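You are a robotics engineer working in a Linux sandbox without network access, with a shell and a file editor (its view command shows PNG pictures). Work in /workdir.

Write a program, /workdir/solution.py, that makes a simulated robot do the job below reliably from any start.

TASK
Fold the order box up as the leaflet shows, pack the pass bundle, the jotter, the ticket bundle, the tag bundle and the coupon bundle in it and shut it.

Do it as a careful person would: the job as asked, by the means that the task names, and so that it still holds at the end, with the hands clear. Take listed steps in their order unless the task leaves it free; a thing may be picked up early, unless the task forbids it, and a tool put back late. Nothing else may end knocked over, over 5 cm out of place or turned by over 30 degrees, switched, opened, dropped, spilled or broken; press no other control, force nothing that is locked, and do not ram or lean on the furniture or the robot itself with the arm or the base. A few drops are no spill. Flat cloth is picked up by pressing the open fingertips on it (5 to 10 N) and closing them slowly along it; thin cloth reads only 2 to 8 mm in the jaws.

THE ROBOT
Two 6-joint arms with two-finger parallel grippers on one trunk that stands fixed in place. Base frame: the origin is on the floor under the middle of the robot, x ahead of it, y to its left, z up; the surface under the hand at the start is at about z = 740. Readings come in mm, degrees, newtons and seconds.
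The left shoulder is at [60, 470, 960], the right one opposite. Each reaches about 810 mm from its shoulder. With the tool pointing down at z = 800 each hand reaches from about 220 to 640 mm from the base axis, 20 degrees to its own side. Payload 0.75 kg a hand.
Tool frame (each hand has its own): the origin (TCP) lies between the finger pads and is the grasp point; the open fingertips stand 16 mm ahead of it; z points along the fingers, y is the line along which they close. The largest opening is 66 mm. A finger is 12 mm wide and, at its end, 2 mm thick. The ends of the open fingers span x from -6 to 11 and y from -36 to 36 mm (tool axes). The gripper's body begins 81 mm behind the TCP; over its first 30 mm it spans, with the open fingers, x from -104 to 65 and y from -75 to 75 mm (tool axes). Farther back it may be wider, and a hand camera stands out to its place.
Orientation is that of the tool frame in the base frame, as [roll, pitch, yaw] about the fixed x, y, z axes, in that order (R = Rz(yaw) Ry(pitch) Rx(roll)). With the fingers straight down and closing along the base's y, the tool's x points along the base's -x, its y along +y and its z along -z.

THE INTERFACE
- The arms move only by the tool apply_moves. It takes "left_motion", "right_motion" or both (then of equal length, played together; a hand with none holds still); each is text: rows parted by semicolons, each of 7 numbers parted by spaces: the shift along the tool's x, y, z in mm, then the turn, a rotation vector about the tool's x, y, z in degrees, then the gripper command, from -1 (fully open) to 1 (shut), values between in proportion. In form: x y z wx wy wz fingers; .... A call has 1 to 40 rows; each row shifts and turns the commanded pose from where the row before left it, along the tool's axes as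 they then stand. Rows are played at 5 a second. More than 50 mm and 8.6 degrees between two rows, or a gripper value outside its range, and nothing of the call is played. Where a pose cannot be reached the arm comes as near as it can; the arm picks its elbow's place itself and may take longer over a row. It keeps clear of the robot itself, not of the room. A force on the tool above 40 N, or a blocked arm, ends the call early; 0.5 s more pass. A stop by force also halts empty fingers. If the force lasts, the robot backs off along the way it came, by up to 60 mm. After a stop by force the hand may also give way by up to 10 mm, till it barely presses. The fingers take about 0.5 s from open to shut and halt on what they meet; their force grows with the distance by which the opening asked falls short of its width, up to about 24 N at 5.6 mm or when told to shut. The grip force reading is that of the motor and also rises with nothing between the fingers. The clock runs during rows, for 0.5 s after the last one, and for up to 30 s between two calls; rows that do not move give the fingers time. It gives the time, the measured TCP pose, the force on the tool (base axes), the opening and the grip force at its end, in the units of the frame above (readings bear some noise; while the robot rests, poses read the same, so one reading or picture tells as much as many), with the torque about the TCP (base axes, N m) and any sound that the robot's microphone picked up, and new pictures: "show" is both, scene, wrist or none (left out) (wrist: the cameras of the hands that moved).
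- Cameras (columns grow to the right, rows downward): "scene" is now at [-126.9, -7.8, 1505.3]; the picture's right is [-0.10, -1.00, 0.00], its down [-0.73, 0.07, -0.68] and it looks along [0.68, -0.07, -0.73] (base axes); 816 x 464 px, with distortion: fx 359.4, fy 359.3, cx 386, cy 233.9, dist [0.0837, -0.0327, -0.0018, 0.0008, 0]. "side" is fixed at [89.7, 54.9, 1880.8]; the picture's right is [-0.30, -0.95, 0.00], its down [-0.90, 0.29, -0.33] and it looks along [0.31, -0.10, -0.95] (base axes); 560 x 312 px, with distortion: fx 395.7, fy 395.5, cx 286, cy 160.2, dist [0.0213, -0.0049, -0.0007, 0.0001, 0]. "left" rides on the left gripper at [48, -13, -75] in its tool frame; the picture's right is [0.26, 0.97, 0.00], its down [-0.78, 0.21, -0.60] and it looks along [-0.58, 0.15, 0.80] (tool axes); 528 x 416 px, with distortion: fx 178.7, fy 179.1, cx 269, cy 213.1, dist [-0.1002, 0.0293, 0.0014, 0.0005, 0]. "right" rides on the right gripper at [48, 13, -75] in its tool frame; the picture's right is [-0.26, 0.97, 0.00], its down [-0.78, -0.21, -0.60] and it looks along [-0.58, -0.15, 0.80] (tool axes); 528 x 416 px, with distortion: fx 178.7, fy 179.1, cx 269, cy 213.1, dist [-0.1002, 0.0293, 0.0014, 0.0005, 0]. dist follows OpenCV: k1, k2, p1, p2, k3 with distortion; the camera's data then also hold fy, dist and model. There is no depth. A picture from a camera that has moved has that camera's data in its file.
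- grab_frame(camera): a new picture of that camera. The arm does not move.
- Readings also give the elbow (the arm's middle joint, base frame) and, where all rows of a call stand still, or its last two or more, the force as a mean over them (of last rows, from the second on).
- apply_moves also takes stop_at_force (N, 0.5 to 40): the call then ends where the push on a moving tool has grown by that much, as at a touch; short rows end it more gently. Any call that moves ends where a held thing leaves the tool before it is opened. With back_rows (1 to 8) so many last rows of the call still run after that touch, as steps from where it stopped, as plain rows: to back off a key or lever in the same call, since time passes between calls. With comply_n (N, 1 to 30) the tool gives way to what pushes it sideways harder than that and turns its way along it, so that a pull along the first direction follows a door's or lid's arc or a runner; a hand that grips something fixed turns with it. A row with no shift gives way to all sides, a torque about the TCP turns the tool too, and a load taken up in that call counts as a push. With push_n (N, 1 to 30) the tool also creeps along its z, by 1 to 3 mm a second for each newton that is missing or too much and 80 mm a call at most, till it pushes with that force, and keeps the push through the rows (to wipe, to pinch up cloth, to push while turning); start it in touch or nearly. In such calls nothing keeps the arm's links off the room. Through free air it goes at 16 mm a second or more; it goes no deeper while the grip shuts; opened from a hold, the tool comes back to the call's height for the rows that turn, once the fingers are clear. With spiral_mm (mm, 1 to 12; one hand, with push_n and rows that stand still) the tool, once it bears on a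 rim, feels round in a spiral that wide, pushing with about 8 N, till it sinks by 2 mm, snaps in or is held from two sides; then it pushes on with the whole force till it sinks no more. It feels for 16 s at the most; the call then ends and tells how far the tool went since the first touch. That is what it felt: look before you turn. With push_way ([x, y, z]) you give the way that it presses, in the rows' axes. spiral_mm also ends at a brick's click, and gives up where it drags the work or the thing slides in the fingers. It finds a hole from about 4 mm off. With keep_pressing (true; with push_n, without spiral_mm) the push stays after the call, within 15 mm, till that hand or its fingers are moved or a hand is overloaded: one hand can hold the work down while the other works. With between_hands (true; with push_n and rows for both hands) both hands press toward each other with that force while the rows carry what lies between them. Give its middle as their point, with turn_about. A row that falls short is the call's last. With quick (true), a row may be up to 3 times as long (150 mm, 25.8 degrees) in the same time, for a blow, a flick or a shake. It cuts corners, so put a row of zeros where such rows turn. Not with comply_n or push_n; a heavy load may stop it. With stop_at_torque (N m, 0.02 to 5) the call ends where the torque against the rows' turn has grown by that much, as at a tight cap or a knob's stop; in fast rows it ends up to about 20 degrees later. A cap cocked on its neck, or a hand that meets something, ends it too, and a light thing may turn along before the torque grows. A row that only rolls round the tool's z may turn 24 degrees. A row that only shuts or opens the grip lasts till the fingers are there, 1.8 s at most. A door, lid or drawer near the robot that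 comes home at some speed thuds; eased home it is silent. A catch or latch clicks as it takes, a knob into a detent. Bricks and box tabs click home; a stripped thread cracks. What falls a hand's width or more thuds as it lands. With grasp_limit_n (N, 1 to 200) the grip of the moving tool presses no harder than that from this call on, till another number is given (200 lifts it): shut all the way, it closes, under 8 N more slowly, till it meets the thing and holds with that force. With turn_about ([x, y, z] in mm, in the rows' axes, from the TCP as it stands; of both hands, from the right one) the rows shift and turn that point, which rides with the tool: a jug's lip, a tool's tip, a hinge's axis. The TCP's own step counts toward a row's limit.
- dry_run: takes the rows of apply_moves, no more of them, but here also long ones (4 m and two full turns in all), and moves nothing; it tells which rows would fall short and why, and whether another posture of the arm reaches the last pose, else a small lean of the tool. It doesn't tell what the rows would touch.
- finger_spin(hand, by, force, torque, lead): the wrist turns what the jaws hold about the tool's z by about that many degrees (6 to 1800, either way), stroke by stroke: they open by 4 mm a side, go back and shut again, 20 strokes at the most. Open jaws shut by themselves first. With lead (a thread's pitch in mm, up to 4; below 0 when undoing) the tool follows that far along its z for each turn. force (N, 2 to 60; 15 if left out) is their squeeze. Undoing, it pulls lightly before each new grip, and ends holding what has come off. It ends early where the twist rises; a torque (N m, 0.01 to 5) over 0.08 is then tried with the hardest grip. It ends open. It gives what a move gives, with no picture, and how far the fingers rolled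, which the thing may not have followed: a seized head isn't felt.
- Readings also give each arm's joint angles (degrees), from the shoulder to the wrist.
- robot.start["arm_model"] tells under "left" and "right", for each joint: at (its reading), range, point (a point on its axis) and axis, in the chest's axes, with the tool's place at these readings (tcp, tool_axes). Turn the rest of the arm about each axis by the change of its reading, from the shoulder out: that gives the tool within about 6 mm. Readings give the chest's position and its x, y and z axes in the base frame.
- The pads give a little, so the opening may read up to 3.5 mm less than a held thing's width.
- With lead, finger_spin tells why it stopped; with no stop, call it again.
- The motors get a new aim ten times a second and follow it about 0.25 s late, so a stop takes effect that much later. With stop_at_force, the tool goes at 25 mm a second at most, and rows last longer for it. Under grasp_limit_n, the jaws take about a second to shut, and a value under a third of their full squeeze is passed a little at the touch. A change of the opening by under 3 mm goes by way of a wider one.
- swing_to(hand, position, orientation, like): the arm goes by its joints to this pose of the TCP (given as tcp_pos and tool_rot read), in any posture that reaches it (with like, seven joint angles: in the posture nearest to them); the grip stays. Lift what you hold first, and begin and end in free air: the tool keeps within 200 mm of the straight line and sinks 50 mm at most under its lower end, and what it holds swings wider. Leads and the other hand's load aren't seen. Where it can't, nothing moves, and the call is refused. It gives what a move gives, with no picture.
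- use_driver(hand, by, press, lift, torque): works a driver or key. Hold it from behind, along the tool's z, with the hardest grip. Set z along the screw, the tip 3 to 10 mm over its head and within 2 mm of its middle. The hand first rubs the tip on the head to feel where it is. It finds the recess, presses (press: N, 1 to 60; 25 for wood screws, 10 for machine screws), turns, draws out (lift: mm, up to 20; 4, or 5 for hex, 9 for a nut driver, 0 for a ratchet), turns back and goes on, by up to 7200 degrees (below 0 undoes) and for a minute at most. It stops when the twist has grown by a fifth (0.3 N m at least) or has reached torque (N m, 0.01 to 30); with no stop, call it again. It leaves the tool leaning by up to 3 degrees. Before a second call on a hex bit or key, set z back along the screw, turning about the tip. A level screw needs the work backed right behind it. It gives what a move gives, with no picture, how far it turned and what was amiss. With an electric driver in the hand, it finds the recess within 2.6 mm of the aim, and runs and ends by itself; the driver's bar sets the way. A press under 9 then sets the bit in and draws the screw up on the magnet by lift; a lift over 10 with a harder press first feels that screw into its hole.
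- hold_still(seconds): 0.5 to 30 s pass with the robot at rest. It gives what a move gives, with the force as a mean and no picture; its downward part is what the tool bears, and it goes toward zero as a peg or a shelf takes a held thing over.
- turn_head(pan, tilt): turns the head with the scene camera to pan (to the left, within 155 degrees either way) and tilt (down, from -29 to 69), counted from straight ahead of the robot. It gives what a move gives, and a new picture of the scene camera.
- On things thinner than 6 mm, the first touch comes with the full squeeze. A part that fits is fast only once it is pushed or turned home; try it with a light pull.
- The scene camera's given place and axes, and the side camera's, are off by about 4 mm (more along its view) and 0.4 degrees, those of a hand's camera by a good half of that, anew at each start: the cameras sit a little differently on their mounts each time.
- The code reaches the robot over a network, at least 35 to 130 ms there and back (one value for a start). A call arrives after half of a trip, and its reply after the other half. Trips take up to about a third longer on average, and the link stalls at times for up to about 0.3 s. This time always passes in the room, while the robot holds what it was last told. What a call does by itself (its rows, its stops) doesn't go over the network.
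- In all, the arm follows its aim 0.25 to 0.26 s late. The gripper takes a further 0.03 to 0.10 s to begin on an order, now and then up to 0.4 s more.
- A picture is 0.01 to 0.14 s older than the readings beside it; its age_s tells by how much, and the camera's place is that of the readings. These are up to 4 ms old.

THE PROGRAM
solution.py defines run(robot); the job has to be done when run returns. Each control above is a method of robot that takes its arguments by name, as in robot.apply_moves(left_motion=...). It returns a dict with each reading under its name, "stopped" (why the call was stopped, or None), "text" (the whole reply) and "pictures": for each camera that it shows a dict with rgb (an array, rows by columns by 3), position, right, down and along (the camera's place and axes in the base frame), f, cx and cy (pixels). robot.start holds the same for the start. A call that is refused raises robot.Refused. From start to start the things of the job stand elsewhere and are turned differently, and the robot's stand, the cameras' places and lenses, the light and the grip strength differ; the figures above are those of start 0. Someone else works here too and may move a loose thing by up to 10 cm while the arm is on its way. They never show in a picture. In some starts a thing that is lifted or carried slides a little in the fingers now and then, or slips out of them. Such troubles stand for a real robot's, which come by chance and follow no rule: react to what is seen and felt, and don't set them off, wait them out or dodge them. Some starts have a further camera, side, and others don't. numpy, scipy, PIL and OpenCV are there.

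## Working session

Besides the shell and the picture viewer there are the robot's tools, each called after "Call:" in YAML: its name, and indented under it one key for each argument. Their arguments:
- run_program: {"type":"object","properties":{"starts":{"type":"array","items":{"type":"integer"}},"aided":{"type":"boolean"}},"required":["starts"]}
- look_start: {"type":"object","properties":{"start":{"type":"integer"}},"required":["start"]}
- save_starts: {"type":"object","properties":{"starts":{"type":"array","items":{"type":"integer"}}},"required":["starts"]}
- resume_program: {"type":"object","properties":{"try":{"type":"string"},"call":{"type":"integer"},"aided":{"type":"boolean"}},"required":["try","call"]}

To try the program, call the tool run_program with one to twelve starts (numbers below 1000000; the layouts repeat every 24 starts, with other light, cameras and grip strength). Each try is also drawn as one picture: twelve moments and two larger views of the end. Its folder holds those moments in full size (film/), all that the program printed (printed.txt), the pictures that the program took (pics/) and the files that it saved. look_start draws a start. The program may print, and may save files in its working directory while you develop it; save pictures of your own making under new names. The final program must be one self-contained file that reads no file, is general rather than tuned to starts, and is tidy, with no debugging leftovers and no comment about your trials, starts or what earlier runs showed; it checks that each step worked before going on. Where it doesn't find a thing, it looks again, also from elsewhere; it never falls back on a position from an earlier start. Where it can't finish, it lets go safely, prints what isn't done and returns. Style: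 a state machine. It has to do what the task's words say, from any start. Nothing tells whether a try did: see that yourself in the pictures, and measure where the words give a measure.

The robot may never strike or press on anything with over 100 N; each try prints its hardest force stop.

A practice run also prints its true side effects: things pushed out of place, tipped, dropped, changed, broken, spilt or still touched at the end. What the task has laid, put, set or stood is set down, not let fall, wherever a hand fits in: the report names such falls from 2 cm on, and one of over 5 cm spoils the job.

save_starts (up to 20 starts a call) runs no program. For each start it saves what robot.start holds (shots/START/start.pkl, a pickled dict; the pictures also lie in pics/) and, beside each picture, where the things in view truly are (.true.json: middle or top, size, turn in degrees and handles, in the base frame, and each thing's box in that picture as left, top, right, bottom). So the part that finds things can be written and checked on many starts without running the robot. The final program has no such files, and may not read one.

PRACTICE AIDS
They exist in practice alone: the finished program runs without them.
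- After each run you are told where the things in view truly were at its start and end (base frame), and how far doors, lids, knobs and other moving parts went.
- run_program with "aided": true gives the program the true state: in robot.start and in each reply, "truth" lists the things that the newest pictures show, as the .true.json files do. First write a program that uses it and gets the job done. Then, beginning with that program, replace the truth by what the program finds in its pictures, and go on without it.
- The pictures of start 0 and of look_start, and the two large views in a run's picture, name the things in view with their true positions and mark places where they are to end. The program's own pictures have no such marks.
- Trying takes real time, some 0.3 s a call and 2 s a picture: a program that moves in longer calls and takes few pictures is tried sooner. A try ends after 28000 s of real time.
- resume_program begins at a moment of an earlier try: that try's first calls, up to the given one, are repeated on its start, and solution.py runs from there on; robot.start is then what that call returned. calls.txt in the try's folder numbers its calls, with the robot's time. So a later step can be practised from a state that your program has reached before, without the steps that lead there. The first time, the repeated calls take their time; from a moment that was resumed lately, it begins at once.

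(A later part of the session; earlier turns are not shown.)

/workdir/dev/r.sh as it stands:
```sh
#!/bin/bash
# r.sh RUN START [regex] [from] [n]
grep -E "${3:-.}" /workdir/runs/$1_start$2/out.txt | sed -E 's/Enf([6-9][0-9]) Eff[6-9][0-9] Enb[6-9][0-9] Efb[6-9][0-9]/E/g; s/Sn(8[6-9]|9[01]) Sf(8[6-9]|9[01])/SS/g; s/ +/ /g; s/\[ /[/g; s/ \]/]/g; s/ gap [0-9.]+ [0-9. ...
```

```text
truly, at the start (base frame, mm): order box middle [396.0, 129.0, 741.0], turned -156.0 degrees; pass bundle middle [279.0, 387.0, 748.0], turned 17.0 degrees; order box inside top [396.0, 128.0, 743.0], turned -156.0 degrees; jotter middle [457.0, 434.0, 748.0], turned -136.0 degrees; ticket bundle middle [476.0, -329.0, 748.0], turned 22.0 degrees; tag bundle middle [335.0, -487.0, 748.0], turned -35.0 degrees; coupon bundle middle [631.0, -306.0, 748.0], turned 104.0 degrees; order box right lid wing middle [388.0, -129.0, 741.0], turned to 0.0 degrees (shut 90.0, open 0.0); order box front wall middle [348.0, 236.0, 741.0], turned to -0.0 degrees (shut 90.0, open 0.0); order box right back ear middle [332.0, -27.0, 741.0], turned to 0.0 degrees (shut 90.0, open 0.0); order box wall top middle [336.0, 263.0, 741.0], turned to -0.0 degrees (shut 90.0, open 0.0); order box inner wall middle [325.0, 289.0, 741.0], turned to 0.0 degrees (shut 90.0, open 0.0); order box left front ear middle [459.0, 286.0, 741.0], turned to -0.0 degrees (shut 90.0, open 0.0); order box right front ear middle [236.0, 187.0, 741.0], turned to -0.0 degrees (shut 90.0, open 0.0); order box left side middle [507.0, 179.0, 741.0], turned to 0.0 degrees (shut 90.0, open 0.0); order box right side middle [284.0, 80.0, 741.0], turned to 0.0 degrees (shut 90.0, open 0.0)
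truly, at the end (base frame, mm): order box middle [415.0, 10.0, 741.0], turned -174.0 degrees; pass bundle middle [453.0, 29.0, 751.0], turned -84.0 degrees; order box inside top [415.0, 9.0, 743.0], turned -174.0 degrees; jotter middle [451.0, 32.0, 767.0], turned 96.0 degrees; ticket bundle middle [371.0, 20.0, 751.0], turned -85.0 degrees; tag bundle middle [370.0, 26.0, 767.0], turned -87.0 degrees; coupon bundle middle [420.0, -51.0, 751.0], turned 6.0 degrees; order box wall top middle [406.0, 98.0, 792.0], turned to 94.2 degrees (shut 90.0, open 0.0); order box front wall middle [405.0, 102.0, 767.0], turned to 89.5 degrees (shut 90.0, open 0.0); order box right front ear middle [339.0, 91.0, 767.0], turned to 89.6 degrees (shut 90.0, open 0.0); order box inner wall middle [406.0, 95.0, 767.0], turned to 85.0 degrees (shut 90.0, open 0.0); order box lid flap middle [407.0, 90.0, 766.0], turned to 85.5 degrees (shut 90.0, open 0.0); order box left front ear middle [473.0, 106.0, 767.0], turned to 89.6 degrees (shut 90.0, open 0.0); order box back wall middle [425.0, -82.0, 767.0], turned to 87.7 degrees (shut 90.0, open 0.0)
truly, parts that move: order box right lid wing turns from 90 (shut) to 0 (open) degrees: 0 at the start, 0 to 162.3 on the way, 90.5 at the end; order box front wall turns from 90 (shut) to 0 (open) degrees: -0 at the start, -0.2 to 90.8 on the way, 89.5 at the end; order box right back ear turns from 90 (shut) to 0 (open) degrees: 0 at the start, -38.7 to 138.9 on the way, 89.5 at the end; order box wall top turns from 90 (shut) to 0 (open) degrees: -0 at the start, -0 to 116.2 on the way, 94.2 at the end; order box inner wall turns from 90 (shut) to 0 (open) degrees: 0 at the start, -0.1 to 104.4 on the way, 85 at the end; order box left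 front ear turns from 90 (shut) to 0 (open) degrees: -0 at the start, -31.1 to 144.5 on the way, 89.6 at the end; order box right front ear turns from 90 (shut) to 0 (open) degrees: -0 at the start, -38.2 to 142.6 on the way, 89.6 at the end; order box left side turns from 90 (shut) to 0 (open) degrees: 0 at the start, 0 to 147.6 on the way, 89.8 at the end

start 62: the program ran to its end; ended at 1042 s after 508 calls; force stops 0; side effects: none; picture: runs/078_start62/film.png
truly, at the start (base frame, mm): order box middle [349.0, 162.0, 741.0], turned -174.0 degrees; pass bundle middle [260.0, 431.0, 748.0], turned 115.0 degrees; order box inside top [349.0, 160.0, 743.0], turned -174.0 degrees; jotter middle [567.0, 387.0, 748.0], turned 113.0 degrees; ticket bundle middle [351.0, -279.0, 748.0], turned 145.0 degrees; tag bundle middle [445.0, -409.0, 748.0], turned 76.0 degrees; coupon bundle middle [625.0, -249.0, 748.0], turned 113.0 degrees; order box front wall middle [336.0, 278.0, 741.0], turned to -0.0 degrees (shut 90.0, open 0.0); order box wall top middle [333.0, 307.0, 741.0], turned to -0.0 degrees (shut 90.0, open 0.0); order box lid middle [374.0, -66.0, 741.0], turned to 0.0 degrees (shut 90.0, open 0.0); order box right lid wing middle [263.0, -82.0, 741.0], turned to 0.0 degrees (shut 90.0, open 0.0); order box inner wall middle [330.0, 335.0, 741.0], turned to -0.0 degrees (shut 90.0, open 0.0); order box lid flap middle [386.0, -173.0, 741.0], turned to 0.0 degrees (shut 90.0, open 0.0); order box left front ear middle [458.0, 292.0, 741.0], turned to -0.0 degrees (shut 90.0, open 0.0); order box left side middle [471.0, 175.0, 741.0], turned to 0.0 degrees (shut 90.0, open 0.0); order box right front ear middle [215.0, 265.0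, 741.0], turned to -0.0 degrees (shut 90.0, open 0.0)
truly, at the end (base frame, mm): order box middle [406.0, 4.0, 741.0], turned -174.0 degrees; pass bundle middle [441.0, 27.0, 751.0], turned 96.0 degrees; order box inside top [406.0, 2.0, 743.0], turned -174.0 degrees; jotter middle [443.0, 29.0, 767.0], turned -83.0 degrees; ticket bundle middle [361.0, 19.0, 751.0], turned 96.0 degrees; tag bundle middle [361.0, 21.0, 767.0], turned -84.0 degrees; coupon bundle middle [408.0, -57.0, 751.0], turned -173.0 degrees; order box wall top middle [397.0, 92.0, 792.0], turned to 94.6 degrees (shut 90.0, open 0.0); order box front wall middle [396.0, 95.0, 767.0], turned to 89.5 degrees (shut 90.0, open 0.0); order box right back ear middle [348.0, -92.0, 767.0], turned to 89.5 degrees (shut 90.0, open 0.0); order box right front ear middle [330.0, 84.0, 767.0], turned to 89.6 degrees (shut 90.0, open 0.0); order box inner wall middle [397.0, 88.0, 767.0], turned to 84.5 degrees (shut 90.0, open 0.0); order box lid flap middle [398.0, 84.0, 766.0], turned to 85.5 degrees (shut 90.0, open 0.0); order box left front ear middle [463.0, 99.0, 767.0], turned to 89.6 degrees (shut 90.0, open 0.0); order box back wall middle [416.0, -88.0, 767.0], turned to 87.7 degrees (shut 90.0, open 0.0)
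truly, parts that move: order box front wall turns from 90 (shut) to 0 (open) degrees: -0 at the start, -0.2 to 90.5 on the way, 89.5 at the end; order box wall top turns from 90 (shut) to 0 (open) degrees: -0 at the start, -0 to 112.2 on the way, 94.6 at the end; order box lid turns from 90 (shut) to 0 (open) degrees: 0 at the start, -1.4 to 94.2 on the way, 94.2 at the end; order box right lid wing turns from 90 (shut) to 0 (open) degrees: 0 at the start, 0 to 160.8 on the way, 90.3 at the end; order box inner wall turns from 90 (shut) to 0 (open) degrees: -0 at the start, -0 to 102.1 on the way, 84.5 at the end; order box lid flap turns from 90 (shut) to 0 (open) degrees: 0 at the start, 0 to 108 on the way, 85.5 at the end; order box left front ear turns from 90 (shut) to 0 (open) degrees: -0 at the start, -32.4 to 144.6 on the way, 89.6 at the end; order box left side turns from 90 (shut) to 0 (open) degrees: 0 at the start, 0 to 149.6 on the way, 89.8 at the end

start 63: the program ran to its end; ended at 1100 s after 552 calls; force stops 0; side effects: none; picture: runs/078_start63/film.png
truly, at the start (base frame, mm): order box middle [465.0, 72.0, 741.0], turned -175.0 degrees; pass bundle middle [376.0, 459.0, 748.0], turned 115.0 degrees; order box inside top [465.0, 70.0, 743.0], turned -175.0 degrees; jotter middle [515.0, 382.0, 748.0], turned -151.0 degrees; ticket bundle middle [559.0, -406.0, 748.0], turned -77.0 degrees; tag bundle middle [312.0, -468.0, 748.0], turned 70.0 degrees; coupon bundle middle [345.0, -328.0, 748.0], turned 119.0 degrees; order box right lid wing middle [375.0, -170.0, 741.0], turned to 0.0 degrees (shut 90.0, open 0.0); order box lid middle [486.0, -156.0, 741.0], turned to 0.0 degrees (shut 90.0, open 0.0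); order box right back ear middle [354.0, -56.0, 741.0], turned to 0.0 degrees (shut 90.0, open 0.0); order box lid flap middle [496.0, -263.0, 741.0], turned to 0.0 degrees (shut 90.0, open 0.0); order box right front ear middle [332.0, 177.0, 741.0], turned to -0.0 degrees (shut 90.0, open 0.0); order box back wall middle [476.0, -45.0, 741.0], turned to -0.0 degrees (shut 90.0, open 0.0); order box right side middle [343.0, 60.0, 741.0], turned to 0.0 degrees (shut 90.0, open 0.0); order box front wall middle [454.0, 189.0, 741.0], turned to -0.0 degrees (shut 90.0, open 0.0); order box wall top middle [451.0, 217.0, 741.0], turned to -0.0 degrees (shut 90.0, open 0.0)
truly, at the end (base frame, mm): order box middle [418.0, 11.0, 741.0], turned -174.0 degrees; pass bundle middle [459.0, 33.0, 751.0], turned -85.0 degrees; order box inside top [419.0, 9.0, 743.0], turned -174.0 degrees; jotter middle [456.0, 34.0, 767.0], turned 98.0 degrees; ticket bundle middle [374.0, 25.0, 751.0], turned -83.0 degrees; tag bundle middle [372.0, 26.0, 767.0], turned 96.0 degrees; coupon bundle middle [420.0, -52.0, 751.0], turned 7.0 degrees; order box wall top middle [409.0, 99.0, 792.0], turned to 94.9 degrees (shut 90.0, open 0.0); order box front wall middle [409.0, 102.0, 767.0], turned to 89.5 degrees (shut 90.0, open 0.0); order box right front ear middle [342.0, 92.0, 767.0], turned to 89.6 degrees (shut 90.0, open 0.0); order box lid flap middle [410.0, 91.0, 774.0], turned to 88.0 degrees (shut 90.0, open 0.0); order box inner wall middle [410.0, 95.0, 767.0], turned to 84.3 degrees (shut 90.0, open 0.0); order box right back ear middle [360.0, -84.0, 767.0], turned to 89.4 degrees (shut 90.0, open 0.0); order box left front ear middle [476.0, 106.0, 767.0], turned to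 89.6 degrees (shut 90.0, open 0.0); order box back wall middle [428.0, -81.0, 767.0], turned to 87.4 degrees (shut 90.0, open 0.0)
truly, parts that move: order box right lid wing turns from 90 (shut) to 0 (open) degrees: 0 at the start, 0 to 162 on the way, 89.9 at the end; order box lid turns from 90 (shut) to 0 (open) degrees: 0 at the start, -1.5 to 91.5 on the way, 91.5 at the end; order box right back ear turns from 90 (shut) to 0 (open) degrees: 0 at the start, -65.2 to 141.6 on the way, 89.4 at the end; order box lid flap turns from 90 (shut) to 0 (open) degrees: 0 at the start, 0 to 104.9 on the way, 88 at the end; order box right front ear turns from 90 (shut) to 0 (open) degrees: -0 at the start, -62.2 to 147.8 on the way, 89.6 at the end; order box back wall turns from 90 (shut) to 0 (open) degrees: -0 at the start, -0.4 to 90.5 on the way, 87.4 at the end; order box right side turns from 90 (shut) to 0 (open) degrees: 0 at the start, 0 to 158.2 on the way, 89.8 at the end; order box front wall turns from 90 (shut) to 0 (open) degrees: -0 at the start, -0.2 to 90.6 on the way, 89.5 at the end

start 64: the program ran to its end; ended at 1024 s after 515 calls; force stops 0; side effects: none; picture: runs/078_start64/film.png
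truly, at the start (base frame, mm): order box middle [355.0, -29.0, 741.0], turned 153.0 degrees; pass bundle middle [326.0, 323.0, 748.0], turned 171.0 degrees; order box inside top [354.0, -31.0, 743.0], turned 153.0 degrees; jotter middle [445.0, 409.0, 748.0], turned -120.0 degrees; ticket bundle middle [434.0, -422.0, 748.0], turned 75.0 degrees; tag bundle middle [537.0, -433.0, 748.0], turned 113.0 degrees; coupon bundle middle [525.0, -286.0, 748.0], turned -24.0 degrees; order box left lid wing middle [349.0, -287.0, 741.0], turned to 0.0 degrees (shut 90.0, open 0.0); order box left back ear middle [411.0, -189.0, 741.0], turned to 0.0 degrees (shut 90.0, open 0.0); order box right front ear middle [300.0, 131.0, 741.0], turned to -0.0 degrees (shut 90.0, open 0.0); order box front wall middle [408.0, 75.0, 741.0], turned to -0.0 degrees (shut 90.0, open 0.0); order box wall top middle [421.0, 101.0, 741.0], turned to -0.0 degrees (shut 90.0, open 0.0); order box inner wall middle [434.0, 126.0, 741.0], turned to -0.0 degrees (shut 90.0, open 0.0); order box right side middle [246.0, 26.0, 741.0], turned to 0.0 degrees (shut 90.0, open 0.0); order box lid middle [251.0, -233.0, 741.0], turned to -0.0 degrees (shut 90.0, open 0.0); order box back wall middle [302.0, -134.0, 741.0], turned to -0.0 degrees (shut 90.0, open 0.0)
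truly, at the end (base frame, mm): order box middle [411.0, 10.0, 741.0], turned -174.0 degrees; pass bundle middle [448.0, 34.0, 751.0], turned 95.0 degrees; order box inside top [412.0, 9.0, 743.0], turned -174.0 degrees; jotter middle [449.0, 34.0, 767.0], turned 98.0 degrees; ticket bundle middle [367.0, 25.0, 751.0], turned -84.0 degrees; tag bundle middle [367.0, 24.0, 767.0], turned 97.0 degrees; coupon bundle middle [412.0, -50.0, 751.0], turned -173.0 degrees; order box wall top middle [402.0, 98.0, 792.0], turned to 94.9 degrees (shut 90.0, open 0.0); order box front wall middle [401.0, 102.0, 767.0], turned to 89.5 degrees (shut 90.0, open 0.0); order box right front ear middle [335.0, 91.0, 767.0], turned to 89.6 degrees (shut 90.0, open 0.0); order box inner wall middle [402.0, 95.0, 767.0], turned to 85.1 degrees (shut 90.0, open 0.0); order box right back ear middle [353.0, -85.0, 767.0], turned to 89.5 degrees (shut 90.0, open 0.0); order box lid flap middle [403.0, 90.0, 765.0], turned to 84.4 degrees (shut 90.0, open 0.0); order box left front ear middle [469.0, 105.0, 767.0], turned to 89.6 degrees (shut 90.0, open 0.0); order box back wall middle [421.0, -82.0, 767.0], turned to 87.7 degrees (shut 90.0, open 0.0)
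truly, parts that move: order box left lid wing turns from 90 (shut) to 0 (open) degrees: 0 at the start, 0 to 165 on the way, 95.8 at the end; order box left back ear turns from 90 (shut) to 0 (open) degrees: 0 at the start, -72.9 to 146.4 on the way, 85.7 at the end; order box right front ear turns from 90 (shut) to 0 (open) degrees: -0 at the start, -59.1 to 147.5 on the way, 89.6 at the end; order box front wall turns from 90 (shut) to 0 (open) degrees: -0 at the start, -0.2 to 90.6 on the way, 89.5 at the end; order box wall top turns from 90 (shut) to 0 (open) degrees: -0 at the start, -0 to 122 on the way, 94.9 at the end; order box inner wall turns from 90 (shut) to 0 (open) degrees: -0 at the start, -0.5 to 108.6 on the way, 85.1 at the end; order box right side turns from 90 (shut) to 0 (open) degrees: 0 at the start, 0 to 154.8 on the way, 89.8 at the end; order box lid turns from 90 (shut) to 0 (open) degrees: -0 at the start, -1.5 to 94.4 on the way, 94.4 at the end

start 65: the program ran to its end; ended at 1151 s after 581 calls; force stops 0; side effects: none; picture: runs/078_start65/film.png
truly, at the start (base frame, mm): order box middle [353.0, -62.0, 741.0], turned -167.0 degrees; pass bundle middle [361.0, 237.0, 748.0], turned -36.0 degrees; order box inside top [354.0, -64.0, 743.0], turned -167.0 degrees; jotter middle [580.0, 320.0, 748.0], turned 22.0 degrees; ticket bundle middle [255.0, -612.0, 748.0], turned -95.0 degrees; tag bundle middle [329.0, -493.0, 748.0], turned -162.0 degrees; coupon bundle middle [517.0, -464.0, 748.0], turned 170.0 degrees; order box lid flap middle [427.0, -391.0, 741.0], turned to 0.0 degrees (shut 90.0, open 0.0); order box front wall middle [328.0, 52.0, 741.0], turned to -0.0 degrees (shut 90.0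, open 0.0); order box right front ear middle [209.0, 26.0, 741.0], turned to -0.0 degrees (shut 90.0, open 0.0); order box right side middle [234.0, -89.0, 741.0], turned to 0.0 degrees (shut 90.0, open 0.0); order box right lid wing middle [295.0, -313.0, 741.0], turned to 0.0 degrees (shut 90.0, open 0.0); order box wall top middle [322.0, 81.0, 741.0], turned to -0.0 degrees (shut 90.0, open 0.0); order box lid middle [403.0, -286.0, 741.0], turned to 0.0 degrees (shut 90.0, open 0.0); order box inner wall middle [316.0, 108.0, 741.0], turned to -0.0 degrees (shut 90.0, open 0.0); order box right back ear middle [260.0, -203.0, 741.0], turned to 0.0 degrees (shut 90.0, open 0.0)
truly, at the end (base frame, mm): order box middle [410.0, 16.0, 741.0], turned -173.0 degrees; pass bundle middle [448.0, 41.0, 751.0], turned -83.0 degrees; order box inside top [410.0, 14.0, 743.0], turned -173.0 degrees; jotter middle [447.0, 40.0, 767.0], turned -83.0 degrees; ticket bundle middle [365.0, 29.0, 751.0], turned -83.0 degrees; tag bundle middle [365.0, 30.0, 767.0], turned 96.0 degrees; coupon bundle middle [415.0, -44.0, 751.0], turned -172.0 degrees; small scale tare button middle [414.0, 765.0, 889.0], slid to -0.0 (shut 0.0, open 2.0); order box wall top middle [399.0, 104.0, 792.0], turned to 94.8 degrees (shut 90.0, open 0.0); order box front wall middle [399.0, 107.0, 767.0], turned to 89.5 degrees (shut 90.0, open 0.0); order box right front ear middle [332.0, 95.0, 767.0], turned to 89.6 degrees (shut 90.0, open 0.0); order box right back ear middle [354.0, -81.0, 767.0], turned to 89.5 degrees (shut 90.0, open 0.0); order box inner wall middle [399.0, 100.0, 767.0], turned to 84.4 degrees (shut 90.0, open 0.0); order box lid flap middle [400.0, 95.0, 769.0], turned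 to 86.4 degrees (shut 90.0, open 0.0); order box left front ear middle [466.0, 112.0, 767.0], turned to 89.6 degrees (shut 90.0, open 0.0); order box back wall middle [422.0, -76.0, 767.0], turned to 87.6 degrees (shut 90.0, open 0.0)
truly, parts that move: order box lid flap turns from 90 (shut) to 0 (open) degrees: 0 at the start, 0 to 106.9 on the way, 86.4 at the end; order box front wall turns from 90 (shut) to 0 (open) degrees: -0 at the start, -0.2 to 90.8 on the way, 89.5 at the end; order box right front ear turns from 90 (shut) to 0 (open) degrees: -0 at the start, -37.5 to 146.5 on the way, 89.6 at the end; order box right side turns from 90 (shut) to 0 (open) degrees: 0 at the start, 0 to 150.6 on the way, 89.8 at the end; order box right lid wing turns from 90 (shut) to 0 (open) degrees: 0 at the start, 0 to 159.7 on the way, 89.7 at the end; order box wall top turns from 90 (shut) to 0 (open) degrees: -0 at the start, -0 to 122.5 on the way, 94.8 at the end; order box lid turns from 90 (shut) to 0 (open) degrees: 0 at the start, -1.4 to 93.3 on the way, 93.3 at the end; order box inner wall turns from 90 (shut) to 0 (open) degrees: -0 at the start, -0 to 102.5 on the way, 84.4 at the end

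start 66: the program ran to its end; ended at 1023 s after 528 calls; force stops 0; side effects: none; picture: runs/078_start66/film.png
truly, at the start (base frame, mm): order box middle [388.0, -62.0, 741.0], turned 159.0 degrees; pass bundle middle [320.0, 213.0, 748.0], turned 28.0 degrees; order box inside top [388.0, -64.0, 743.0], turned 159.0 degrees; jotter middle [519.0, 336.0, 748.0], turned 141.0 degrees; ticket bundle middle [305.0, -466.0, 748.0], turned 177.0 degrees; tag bundle middle [509.0, -497.0, 748.0], turned -84.0 degrees; coupon bundle middle [673.0, -378.0, 748.0], turned -111.0 degrees; order box right front ear middle [317.0, 92.0, 741.0], turned to -0.0 degrees (shut 90.0, open 0.0); order box front wall middle [430.0, 47.0, 741.0], turned to -0.0 degrees (shut 90.0, open 0.0); order box wall top middle [441.0, 74.0, 741.0], turned to -0.0 degrees (shut 90.0, open 0.0); order box inner wall middle [451.0, 101.0, 741.0], turned to -0.0 degrees (shut 90.0, open 0.0); order box right side middle [274.0, -18.0, 741.0], turned to 0.0 degrees (shut 90.0, open 0.0); order box left lid wing middle [409.0, -319.0, 741.0], turned to 0.0 degrees (shut 90.0, open 0.0); order box lid middle [305.0, -276.0, 741.0], turned to 0.0 degrees (shut 90.0, open 0.0); order box left back ear middle [460.0, -215.0, 741.0], turned to 0.0 degrees (shut 90.0, open 0.0); order box back wall middle [346.0, -171.0, 741.0], turned to -0.0 degrees (shut 90.0, open 0.0)
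truly, at the end (base frame, mm): order box middle [413.0, 0.0, 741.0], turned -175.0 degrees; pass bundle middle [451.0, 23.0, 751.0], turned -85.0 degrees; order box inside top [413.0, -1.0, 743.0], turned -175.0 degrees; jotter middle [451.0, 25.0, 767.0], turned 96.0 degrees; ticket bundle middle [370.0, 16.0, 751.0], turned 96.0 degrees; tag bundle middle [367.0, 24.0, 767.0], turned -84.0 degrees; coupon bundle middle [417.0, -61.0, 751.0], turned -175.0 degrees; order box wall top middle [405.0, 89.0, 792.0], turned to 94.6 degrees (shut 90.0, open 0.0); small scale tare button middle [414.0, 815.0, 889.0], slid to -0.0 (shut 0.0, open 2.0); order box right back ear middle [353.0, -94.0, 767.0], turned to 89.4 degrees (shut 90.0, open 0.0); order box front wall middle [405.0, 92.0, 767.0], turned to 89.5 degrees (shut 90.0, open 0.0); order box right front ear middle [338.0, 82.0, 767.0], turned to 89.6 degrees (shut 90.0, open 0.0); order box inner wall middle [405.0, 85.0, 767.0], turned to 84.6 degrees (shut 90.0, open 0.0); order box lid flap middle [406.0, 80.0, 771.0], turned to 87.1 degrees (shut 90.0, open 0.0); order box back wall middle [422.0, -92.0, 767.0], turned to 87.5 degrees (shut 90.0, open 0.0); order box left front ear middle [472.0, 95.0, 767.0], turned to 89.6 degrees (shut 90.0, open 0.0)
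truly, parts that move: order box right front ear turns from 90 (shut) to 0 (open) degrees: -0 at the start, -49.8 to 145.1 on the way, 89.6 at the end; order box front wall turns from 90 (shut) to 0 (open) degrees: -0 at the start, -0.2 to 90.6 on the way, 89.5 at the end; order box wall top turns from 90 (shut) to 0 (open) degrees: -0 at the start, -0 to 122.3 on the way, 94.6 at the end; order box inner wall turns from 90 (shut) to 0 (open) degrees: -0 at the start, -0 to 109.3 on the way, 84.6 at the end; order box right side turns from 90 (shut) to 0 (open) degrees: 0 at the start, 0 to 152 on the way, 89.8 at the end; order box left lid wing turns from 90 (shut) to 0 (open) degrees: 0 at the start, 0 to 160.7 on the way, 93.4 at the end; order box lid turns from 90 (shut) to 0 (open) degrees: 0 at the start, -1.3 to 92.6 on the way, 92.6 at the end; order box left back ear turns from 90 (shut) to 0 (open) degrees: 0 at the start, -26.2 to 145.3 on the way, 85.6 at the end

start 67: the program ran to its end; ended at 1011 s after 509 calls; force stops 1, the hardest at 41 N; side effects: none; picture: runs/078_start67/film.png
truly, at the start (base frame, mm): order box middle [332.0, -69.0, 741.0], turned -165.0 degrees; pass bundle middle [293.0, 215.0, 748.0], turned -59.0 degrees; order box inside top [333.0, -70.0, 743.0], turned -165.0 degrees; jotter middle [452.0, 295.0, 748.0], turned -46.0 degrees; ticket bundle middle [253.0, -507.0, 748.0], turned -122.0 degrees; tag bundle middle [392.0, -508.0, 748.0], turned 20.0 degrees; coupon bundle middle [636.0, -551.0, 748.0], turned -2.0 degrees; order box front wall middle [301.0, 44.0, 741.0], turned to -0.0 degrees (shut 90.0, open 0.0); order box wall top middle [294.0, 72.0, 741.0], turned to -0.0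 degrees (shut 90.0, open 0.0); order box inner wall middle [286.0, 100.0, 741.0], turned to -0.0 degrees (shut 90.0, open 0.0); order box right front ear middle [184.0, 13.0, 741.0], turned to -0.0 degrees (shut 90.0, open 0.0); order box right side middle [214.0, -101.0, 741.0], turned to 0.0 degrees (shut 90.0, open 0.0); order box left front ear middle [419.0, 77.0, 741.0], turned to -0.0 degrees (shut 90.0, open 0.0); order box left side middle [450.0, -36.0, 741.0], turned to 0.0 degrees (shut 90.0, open 0.0); order box lid flap middle [421.0, -394.0, 741.0], turned to 0.0 degrees (shut 90.0, open 0.0); order box back wall middle [363.0, -182.0, 741.0], turned to -0.0 degrees (shut 90.0, open 0.0)
truly, at the end (base frame, mm): order box middle [418.0, 11.0, 741.0], turned -173.0 degrees; pass bundle middle [454.0, 33.0, 751.0], turned -82.0 degrees; order box inside top [418.0, 9.0, 743.0], turned -173.0 degrees; jotter middle [455.0, 33.0, 767.0], turned -87.0 degrees; ticket bundle middle [373.0, 24.0, 751.0], turned -84.0 degrees; tag bundle middle [373.0, 27.0, 767.0], turned -83.0 degrees; coupon bundle middle [418.0, -51.0, 751.0], turned 6.0 degrees; small scale tare button middle [364.0, 765.0, 889.0], slid to -0.0 (shut 0.0, open 2.0); order box wall top middle [407.0, 99.0, 792.0], turned to 94.9 degrees (shut 90.0, open 0.0); order box front wall middle [407.0, 102.0, 767.0], turned to 89.5 degrees (shut 90.0, open 0.0); order box right front ear middle [340.0, 90.0, 767.0], turned to 89.6 degrees (shut 90.0, open 0.0); order box inner wall middle [407.0, 95.0, 767.0], turned to 84.3 degrees (shut 90.0, open 0.0); order box lid flap middle [408.0, 91.0, 769.0], turned to 86.5 degrees (shut 90.0, open 0.0); order box right back ear middle [361.0, -85.0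, 767.0], turned to 89.5 degrees (shut 90.0, open 0.0); order box left front ear middle [474.0, 107.0, 767.0], turned to 89.6 degrees (shut 90.0, open 0.0); small scale middle [450.0, 820.0, 879.0], turned -90.0 degrees
truly, parts that move: order box front wall turns from 90 (shut) to 0 (open) degrees: -0 at the start, -0.2 to 90.6 on the way, 89.5 at the end; order box wall top turns from 90 (shut) to 0 (open) degrees: -0 at the start, -0 to 122.5 on the way, 94.9 at the end; order box inner wall turns from 90 (shut) to 0 (open) degrees: -0 at the start, -1.1 to 108.8 on the way, 84.3 at the end; order box right front ear turns from 90 (shut) to 0 (open) degrees: -0 at the start, -60.4 to 144.7 on the way, 89.6 at the end; order box right side turns from 90 (shut) to 0 (open) degrees: 0 at the start, 0 to 155.5 on the way, 89.8 at the end; order box left front ear turns from 90 (shut) to 0 (open) degrees: -0 at the start, -31.8 to 143.7 on the way, 89.6 at the end; order box left side turns from 90 (shut) to 0 (open) degrees: 0 at the start, 0 to 147.8 on the way, 89.8 at the end; order box lid flap turns from 90 (shut) to 0 (open) degrees: 0 at the start, 0 to 107.7 on the way, 86.5 at the end

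start 68: the program ran to its end; ended at 1140 s after 594 calls; force stops 0; side effects: none; picture: runs/078_start68/film.png
truly, at the start (base frame, mm): order box middle [342.0, 149.0, 741.0], turned 158.0 degrees; pass bundle middle [288.0, 468.0, 748.0], turned 158.0 degrees; order box inside top [341.0, 148.0, 743.0], turned 158.0 degrees; jotter middle [584.0, 410.0, 748.0], turned -98.0 degrees; ticket bundle middle [308.0, -329.0, 748.0], turned 16.0 degrees; tag bundle middle [559.0, -83.0, 748.0], turned -5.0 degrees; coupon bundle middle [606.0, -295.0, 748.0], turned -148.0 degrees; order box front wall middle [387.0, 258.0, 741.0], turned to -0.0 degrees (shut 90.0, open 0.0); order box wall top middle [398.0, 284.0, 741.0], turned to -0.0 degrees (shut 90.0, open 0.0); order box inner wall middle [408.0, 311.0, 741.0], turned to -0.0 degrees (shut 90.0, open 0.0); order box right front ear middle [274.0, 304.0, 741.0], turned to -0.0 degrees (shut 90.0, open 0.0); order box right side middle [229.0, 196.0, 741.0], turned to 0.0 degrees (shut 90.0, open 0.0); order box left front ear middle [500.0, 211.0, 741.0], turned to -0.0 degrees (shut 90.0, open 0.0); order box left side middle [455.0, 103.0, 741.0], turned to 0.0 degrees (shut 90.0, open 0.0); order box lid middle [255.0, -63.0, 741.0], turned to -0.0 degrees (shut 90.0, open 0.0); order box back wall middle [297.0, 41.0, 741.0], turned to -0.0 degrees (shut 90.0, open 0.0)
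truly, at the end (base frame, mm): order box middle [409.0, 0.0, 741.0], turned -174.0 degrees; pass bundle middle [445.0, 21.0, 751.0], turned 95.0 degrees; order box inside top [409.0, -2.0, 743.0], turned -174.0 degrees; jotter middle [445.0, 20.0, 767.0], turned 96.0 degrees; ticket bundle middle [362.0, 14.0, 751.0], turned -83.0 degrees; tag bundle middle [361.0, 21.0, 767.0], turned -82.0 degrees; coupon bundle middle [410.0, -59.0, 751.0], turned -174.0 degrees; order box wall top middle [400.0, 88.0, 793.0], turned to 85.6 degrees (shut 90.0, open 0.0); order box right back ear middle [349.0, -95.0, 767.0], turned to 89.4 degrees (shut 90.0, open 0.0); order box front wall middle [399.0, 91.0, 767.0], turned to 89.4 degrees (shut 90.0, open 0.0); order box right front ear middle [332.0, 81.0, 768.0], turned to 89.6 degrees (shut 90.0, open 0.0); order box lid flap middle [401.0, 79.0, 779.0], turned to 89.0 degrees (shut 90.0, open 0.0); order box inner wall middle [400.0, 84.0, 768.0], turned to 93.6 degrees (shut 90.0, open 0.0); order box back wall middle [418.0, -93.0, 767.0], turned to 87.3 degrees (shut 90.0, open 0.0); order box left front ear middle [467.0, 94.0, 768.0], turned to 89.6 degrees (shut 90.0, open 0.0)
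truly, parts that move: order box front wall turns from 90 (shut) to 0 (open) degrees: -0 at the start, -0.2 to 90.6 on the way, 89.4 at the end; order box wall top turns from 90 (shut) to 0 (open) degrees: -0 at the start, -0 to 89.6 on the way, 85.6 at the end; order box inner wall turns from 90 (shut) to 0 (open) degrees: -0 at the start, -0 to 124.5 on the way, 93.6 at the end; order box right front ear turns from 90 (shut) to 0 (open) degrees: -0 at the start, -59.4 to 147.7 on the way, 89.6 at the end; order box right side turns from 90 (shut) to 0 (open) degrees: 0 at the start, 0 to 155.1 on the way, 89 at the end; order box left front ear turns from 90 (shut) to 0 (open) degrees: -0 at the start, -28.1 to 143.6 on the way, 89.6 at the end; order box left side turns from 90 (shut) to 0 (open) degrees: 0 at the start, 0 to 146.9 on the way, 89 at the end; order box lid turns from 90 (shut) to 0 (open) degrees: -0 at the start, -1.5 to 90.2 on the way, 90.2 at the end

start 69: the program ran to its end; ended at 1080 s after 560 calls; force stops 0; side effects: none; picture: runs/078_start69/film.png
truly, at the start (base frame, mm): order box middle [432.0, 58.0, 741.0], turned 152.0 degrees; pass bundle middle [314.0, 324.0, 748.0], turned 22.0 degrees; order box inside top [431.0, 56.0, 743.0], turned 152.0 degrees; jotter middle [450.0, 338.0, 748.0], turned -138.0 degrees; ticket bundle middle [358.0, -450.0, 748.0], turned 172.0 degrees; tag bundle middle [282.0, -345.0, 748.0], turned -140.0 degrees; coupon bundle middle [652.0, -446.0, 748.0], turned -26.0 degrees; order box right side middle [324.0, 116.0, 741.0], turned to 0.0 degrees (shut 90.0, open 0.0); order box right back ear middle [269.0, 13.0, 741.0], turned to 0.0 degrees (shut 90.0,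 open 0.0); order box left lid wing middle [420.0, -200.0, 741.0], turned to 0.0 degrees (shut 90.0, open 0.0); order box right front ear middle [380.0, 219.0, 741.0], turned to -0.0 degrees (shut 90.0, open 0.0); order box back wall middle [376.0, -45.0, 741.0], turned to -0.0 degrees (shut 90.0, open 0.0); order box front wall middle [487.0, 161.0, 741.0], turned to -0.0 degrees (shut 90.0, open 0.0); order box wall top middle [501.0, 187.0, 741.0], turned to -0.0 degrees (shut 90.0, open 0.0); order box lid flap middle [273.0, -239.0, 741.0], turned to 0.0 degrees (shut 90.0, open 0.0); order box inner wall middle [515.0, 212.0, 741.0], turned to -0.0 degrees (shut 90.0, open 0.0)
truly, at the end (base frame, mm): order box middle [409.0, 6.0, 741.0], turned -175.0 degrees; pass bundle middle [447.0, 28.0, 751.0], turned -85.0 degrees; order box inside top [409.0, 4.0, 743.0], turned -175.0 degrees; jotter middle [446.0, 29.0, 767.0], turned 95.0 degrees; ticket bundle middle [366.0, 20.0, 751.0], turned 96.0 degrees; tag bundle middle [366.0, 22.0, 767.0], turned 95.0 degrees; coupon bundle middle [415.0, -56.0, 751.0], turned 5.0 degrees; order box wall top middle [401.0, 94.0, 792.0], turned to 94.8 degrees (shut 90.0, open 0.0); order box front wall middle [400.0, 97.0, 767.0], turned to 89.5 degrees (shut 90.0, open 0.0); order box right back ear middle [349.0, -89.0, 767.0], turned to 89.4 degrees (shut 90.0, open 0.0); order box inner wall middle [401.0, 90.0, 767.0], turned to 84.4 degrees (shut 90.0, open 0.0); order box lid flap middle [401.0, 85.0, 773.0], turned to 87.5 degrees (shut 90.0, open 0.0); order box back wall middle [417.0, -87.0, 767.0], turned to 87.5 degrees (shut 90.0, open 0.0); order box left front ear middle [468.0, 100.0, 767.0], turned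 to 89.6 degrees (shut 90.0, open 0.0)
truly, parts that move: order box right side turns from 90 (shut) to 0 (open) degrees: 0 at the start, 0 to 154.3 on the way, 89.8 at the end; order box right back ear turns from 90 (shut) to 0 (open) degrees: 0 at the start, -57.2 to 138.4 on the way, 89.4 at the end; order box left lid wing turns from 90 (shut) to 0 (open) degrees: 0 at the start, 0 to 167 on the way, 91 at the end; order box right front ear turns from 90 (shut) to 0 (open) degrees: -0 at the start, -57.3 to 142.4 on the way, 89.6 at the end; order box back wall turns from 90 (shut) to 0 (open) degrees: -0 at the start, -2.2 to 90.5 on the way, 87.5 at the end; order box front wall turns from 90 (shut) to 0 (open) degrees: -0 at the start, -0.2 to 90.7 on the way, 89.5 at the end; order box wall top turns from 90 (shut) to 0 (open) degrees: -0 at the start, -0 to 122.3 on the way, 94.8 at the end; order box lid flap turns from 90 (shut) to 0 (open) degrees: 0 at the start, 0 to 116.3 on the way, 87.5 at the end
```

```bash
cd /workdir; for s in 58 59 60 61 62 63 64 65 66 67 68 69; do echo "== $s $(dev/r.sh 078 $s 'MARK shut' | grep -oE ' B[0-9]+ L[0-9]+ P[0-9]+') $(dev/r.sh 078 $s ' home' | tr '\n' ' ') draws $(grep -c '  draw' runs/078_start$s/out.txt)"; dev/r.sh 078 $s 'TROUBLE|GIVE|thud' 1 12 | cut -c1-130; done
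```

```text
== 58  B87 L90 P86  home [7.2 -6.8 -0.9] [0.7, 0.0, 4.5]  draws 0
 TROUBLE 45 clear the fingers did not close on the ticket bundle
== 59  B87 L91 P87  home [7.1 -6. 2.8] [-0.6, -0.8, 2.9]  draws 1
 TROUBLE 460 work the fingers did not close on the pass bundle
== 60  B86 L92 P87  home [4.9 -7.1 4.] [-0.6, -1.4, 3.3]  draws 0
== 61  B86 L92 P87  home [2.8 -5.4 4.3] [-1.4, -3.4, 3.0]  draws 1
 TROUBLE 366 work stopped in row 1 (left hand): the force on the tool passed its limit at 40 N (the readings are from after the st
== 62  B86 L92 P87  home [5.7 -5.4 3.8] [-1.5, -2.7, 3.2]  draws 1
== 63  B86 L91 P86  home [5.9 -5.9 0.4] [1.6, 0.8, 4.0]  draws 0
== 64  B86 L92 P86  home [6.8 -4.9 4.5] [-5.4, -4.0, 1.6]  draws 0
== 65  B87 L91 P86  home [3.7 -6.5 3.7] [0.5, -0.3, 4.0]  draws 1
 TROUBLE 469 work the fingers did not close on the jotter
== 66  B87 L91 P70  home [5.8 -6.9 1.8] [1.5, -0.6, 3.1]  draws 0
 TROUBLE 45 clear the fingers did not close on the pass bundle
== 67  B86 L92 P86  home [4.8 -5.6 2.2] [0.3, -0.5, 4.0]  draws 0
 TROUBLE 44 clear stopped in row 10 (left hand): the force on the tool passed its limit at 41 N (the readings are from after the s
== 68  B86 L91 P86  home [6.4 -5.2 -1.7] [-0.1, 0.2, 3.7]  draws 0
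== 69  B87 L91 P86  home [6.4 -4.5 1.5] [-0.4, -0.2, 2.9]  draws 0
```

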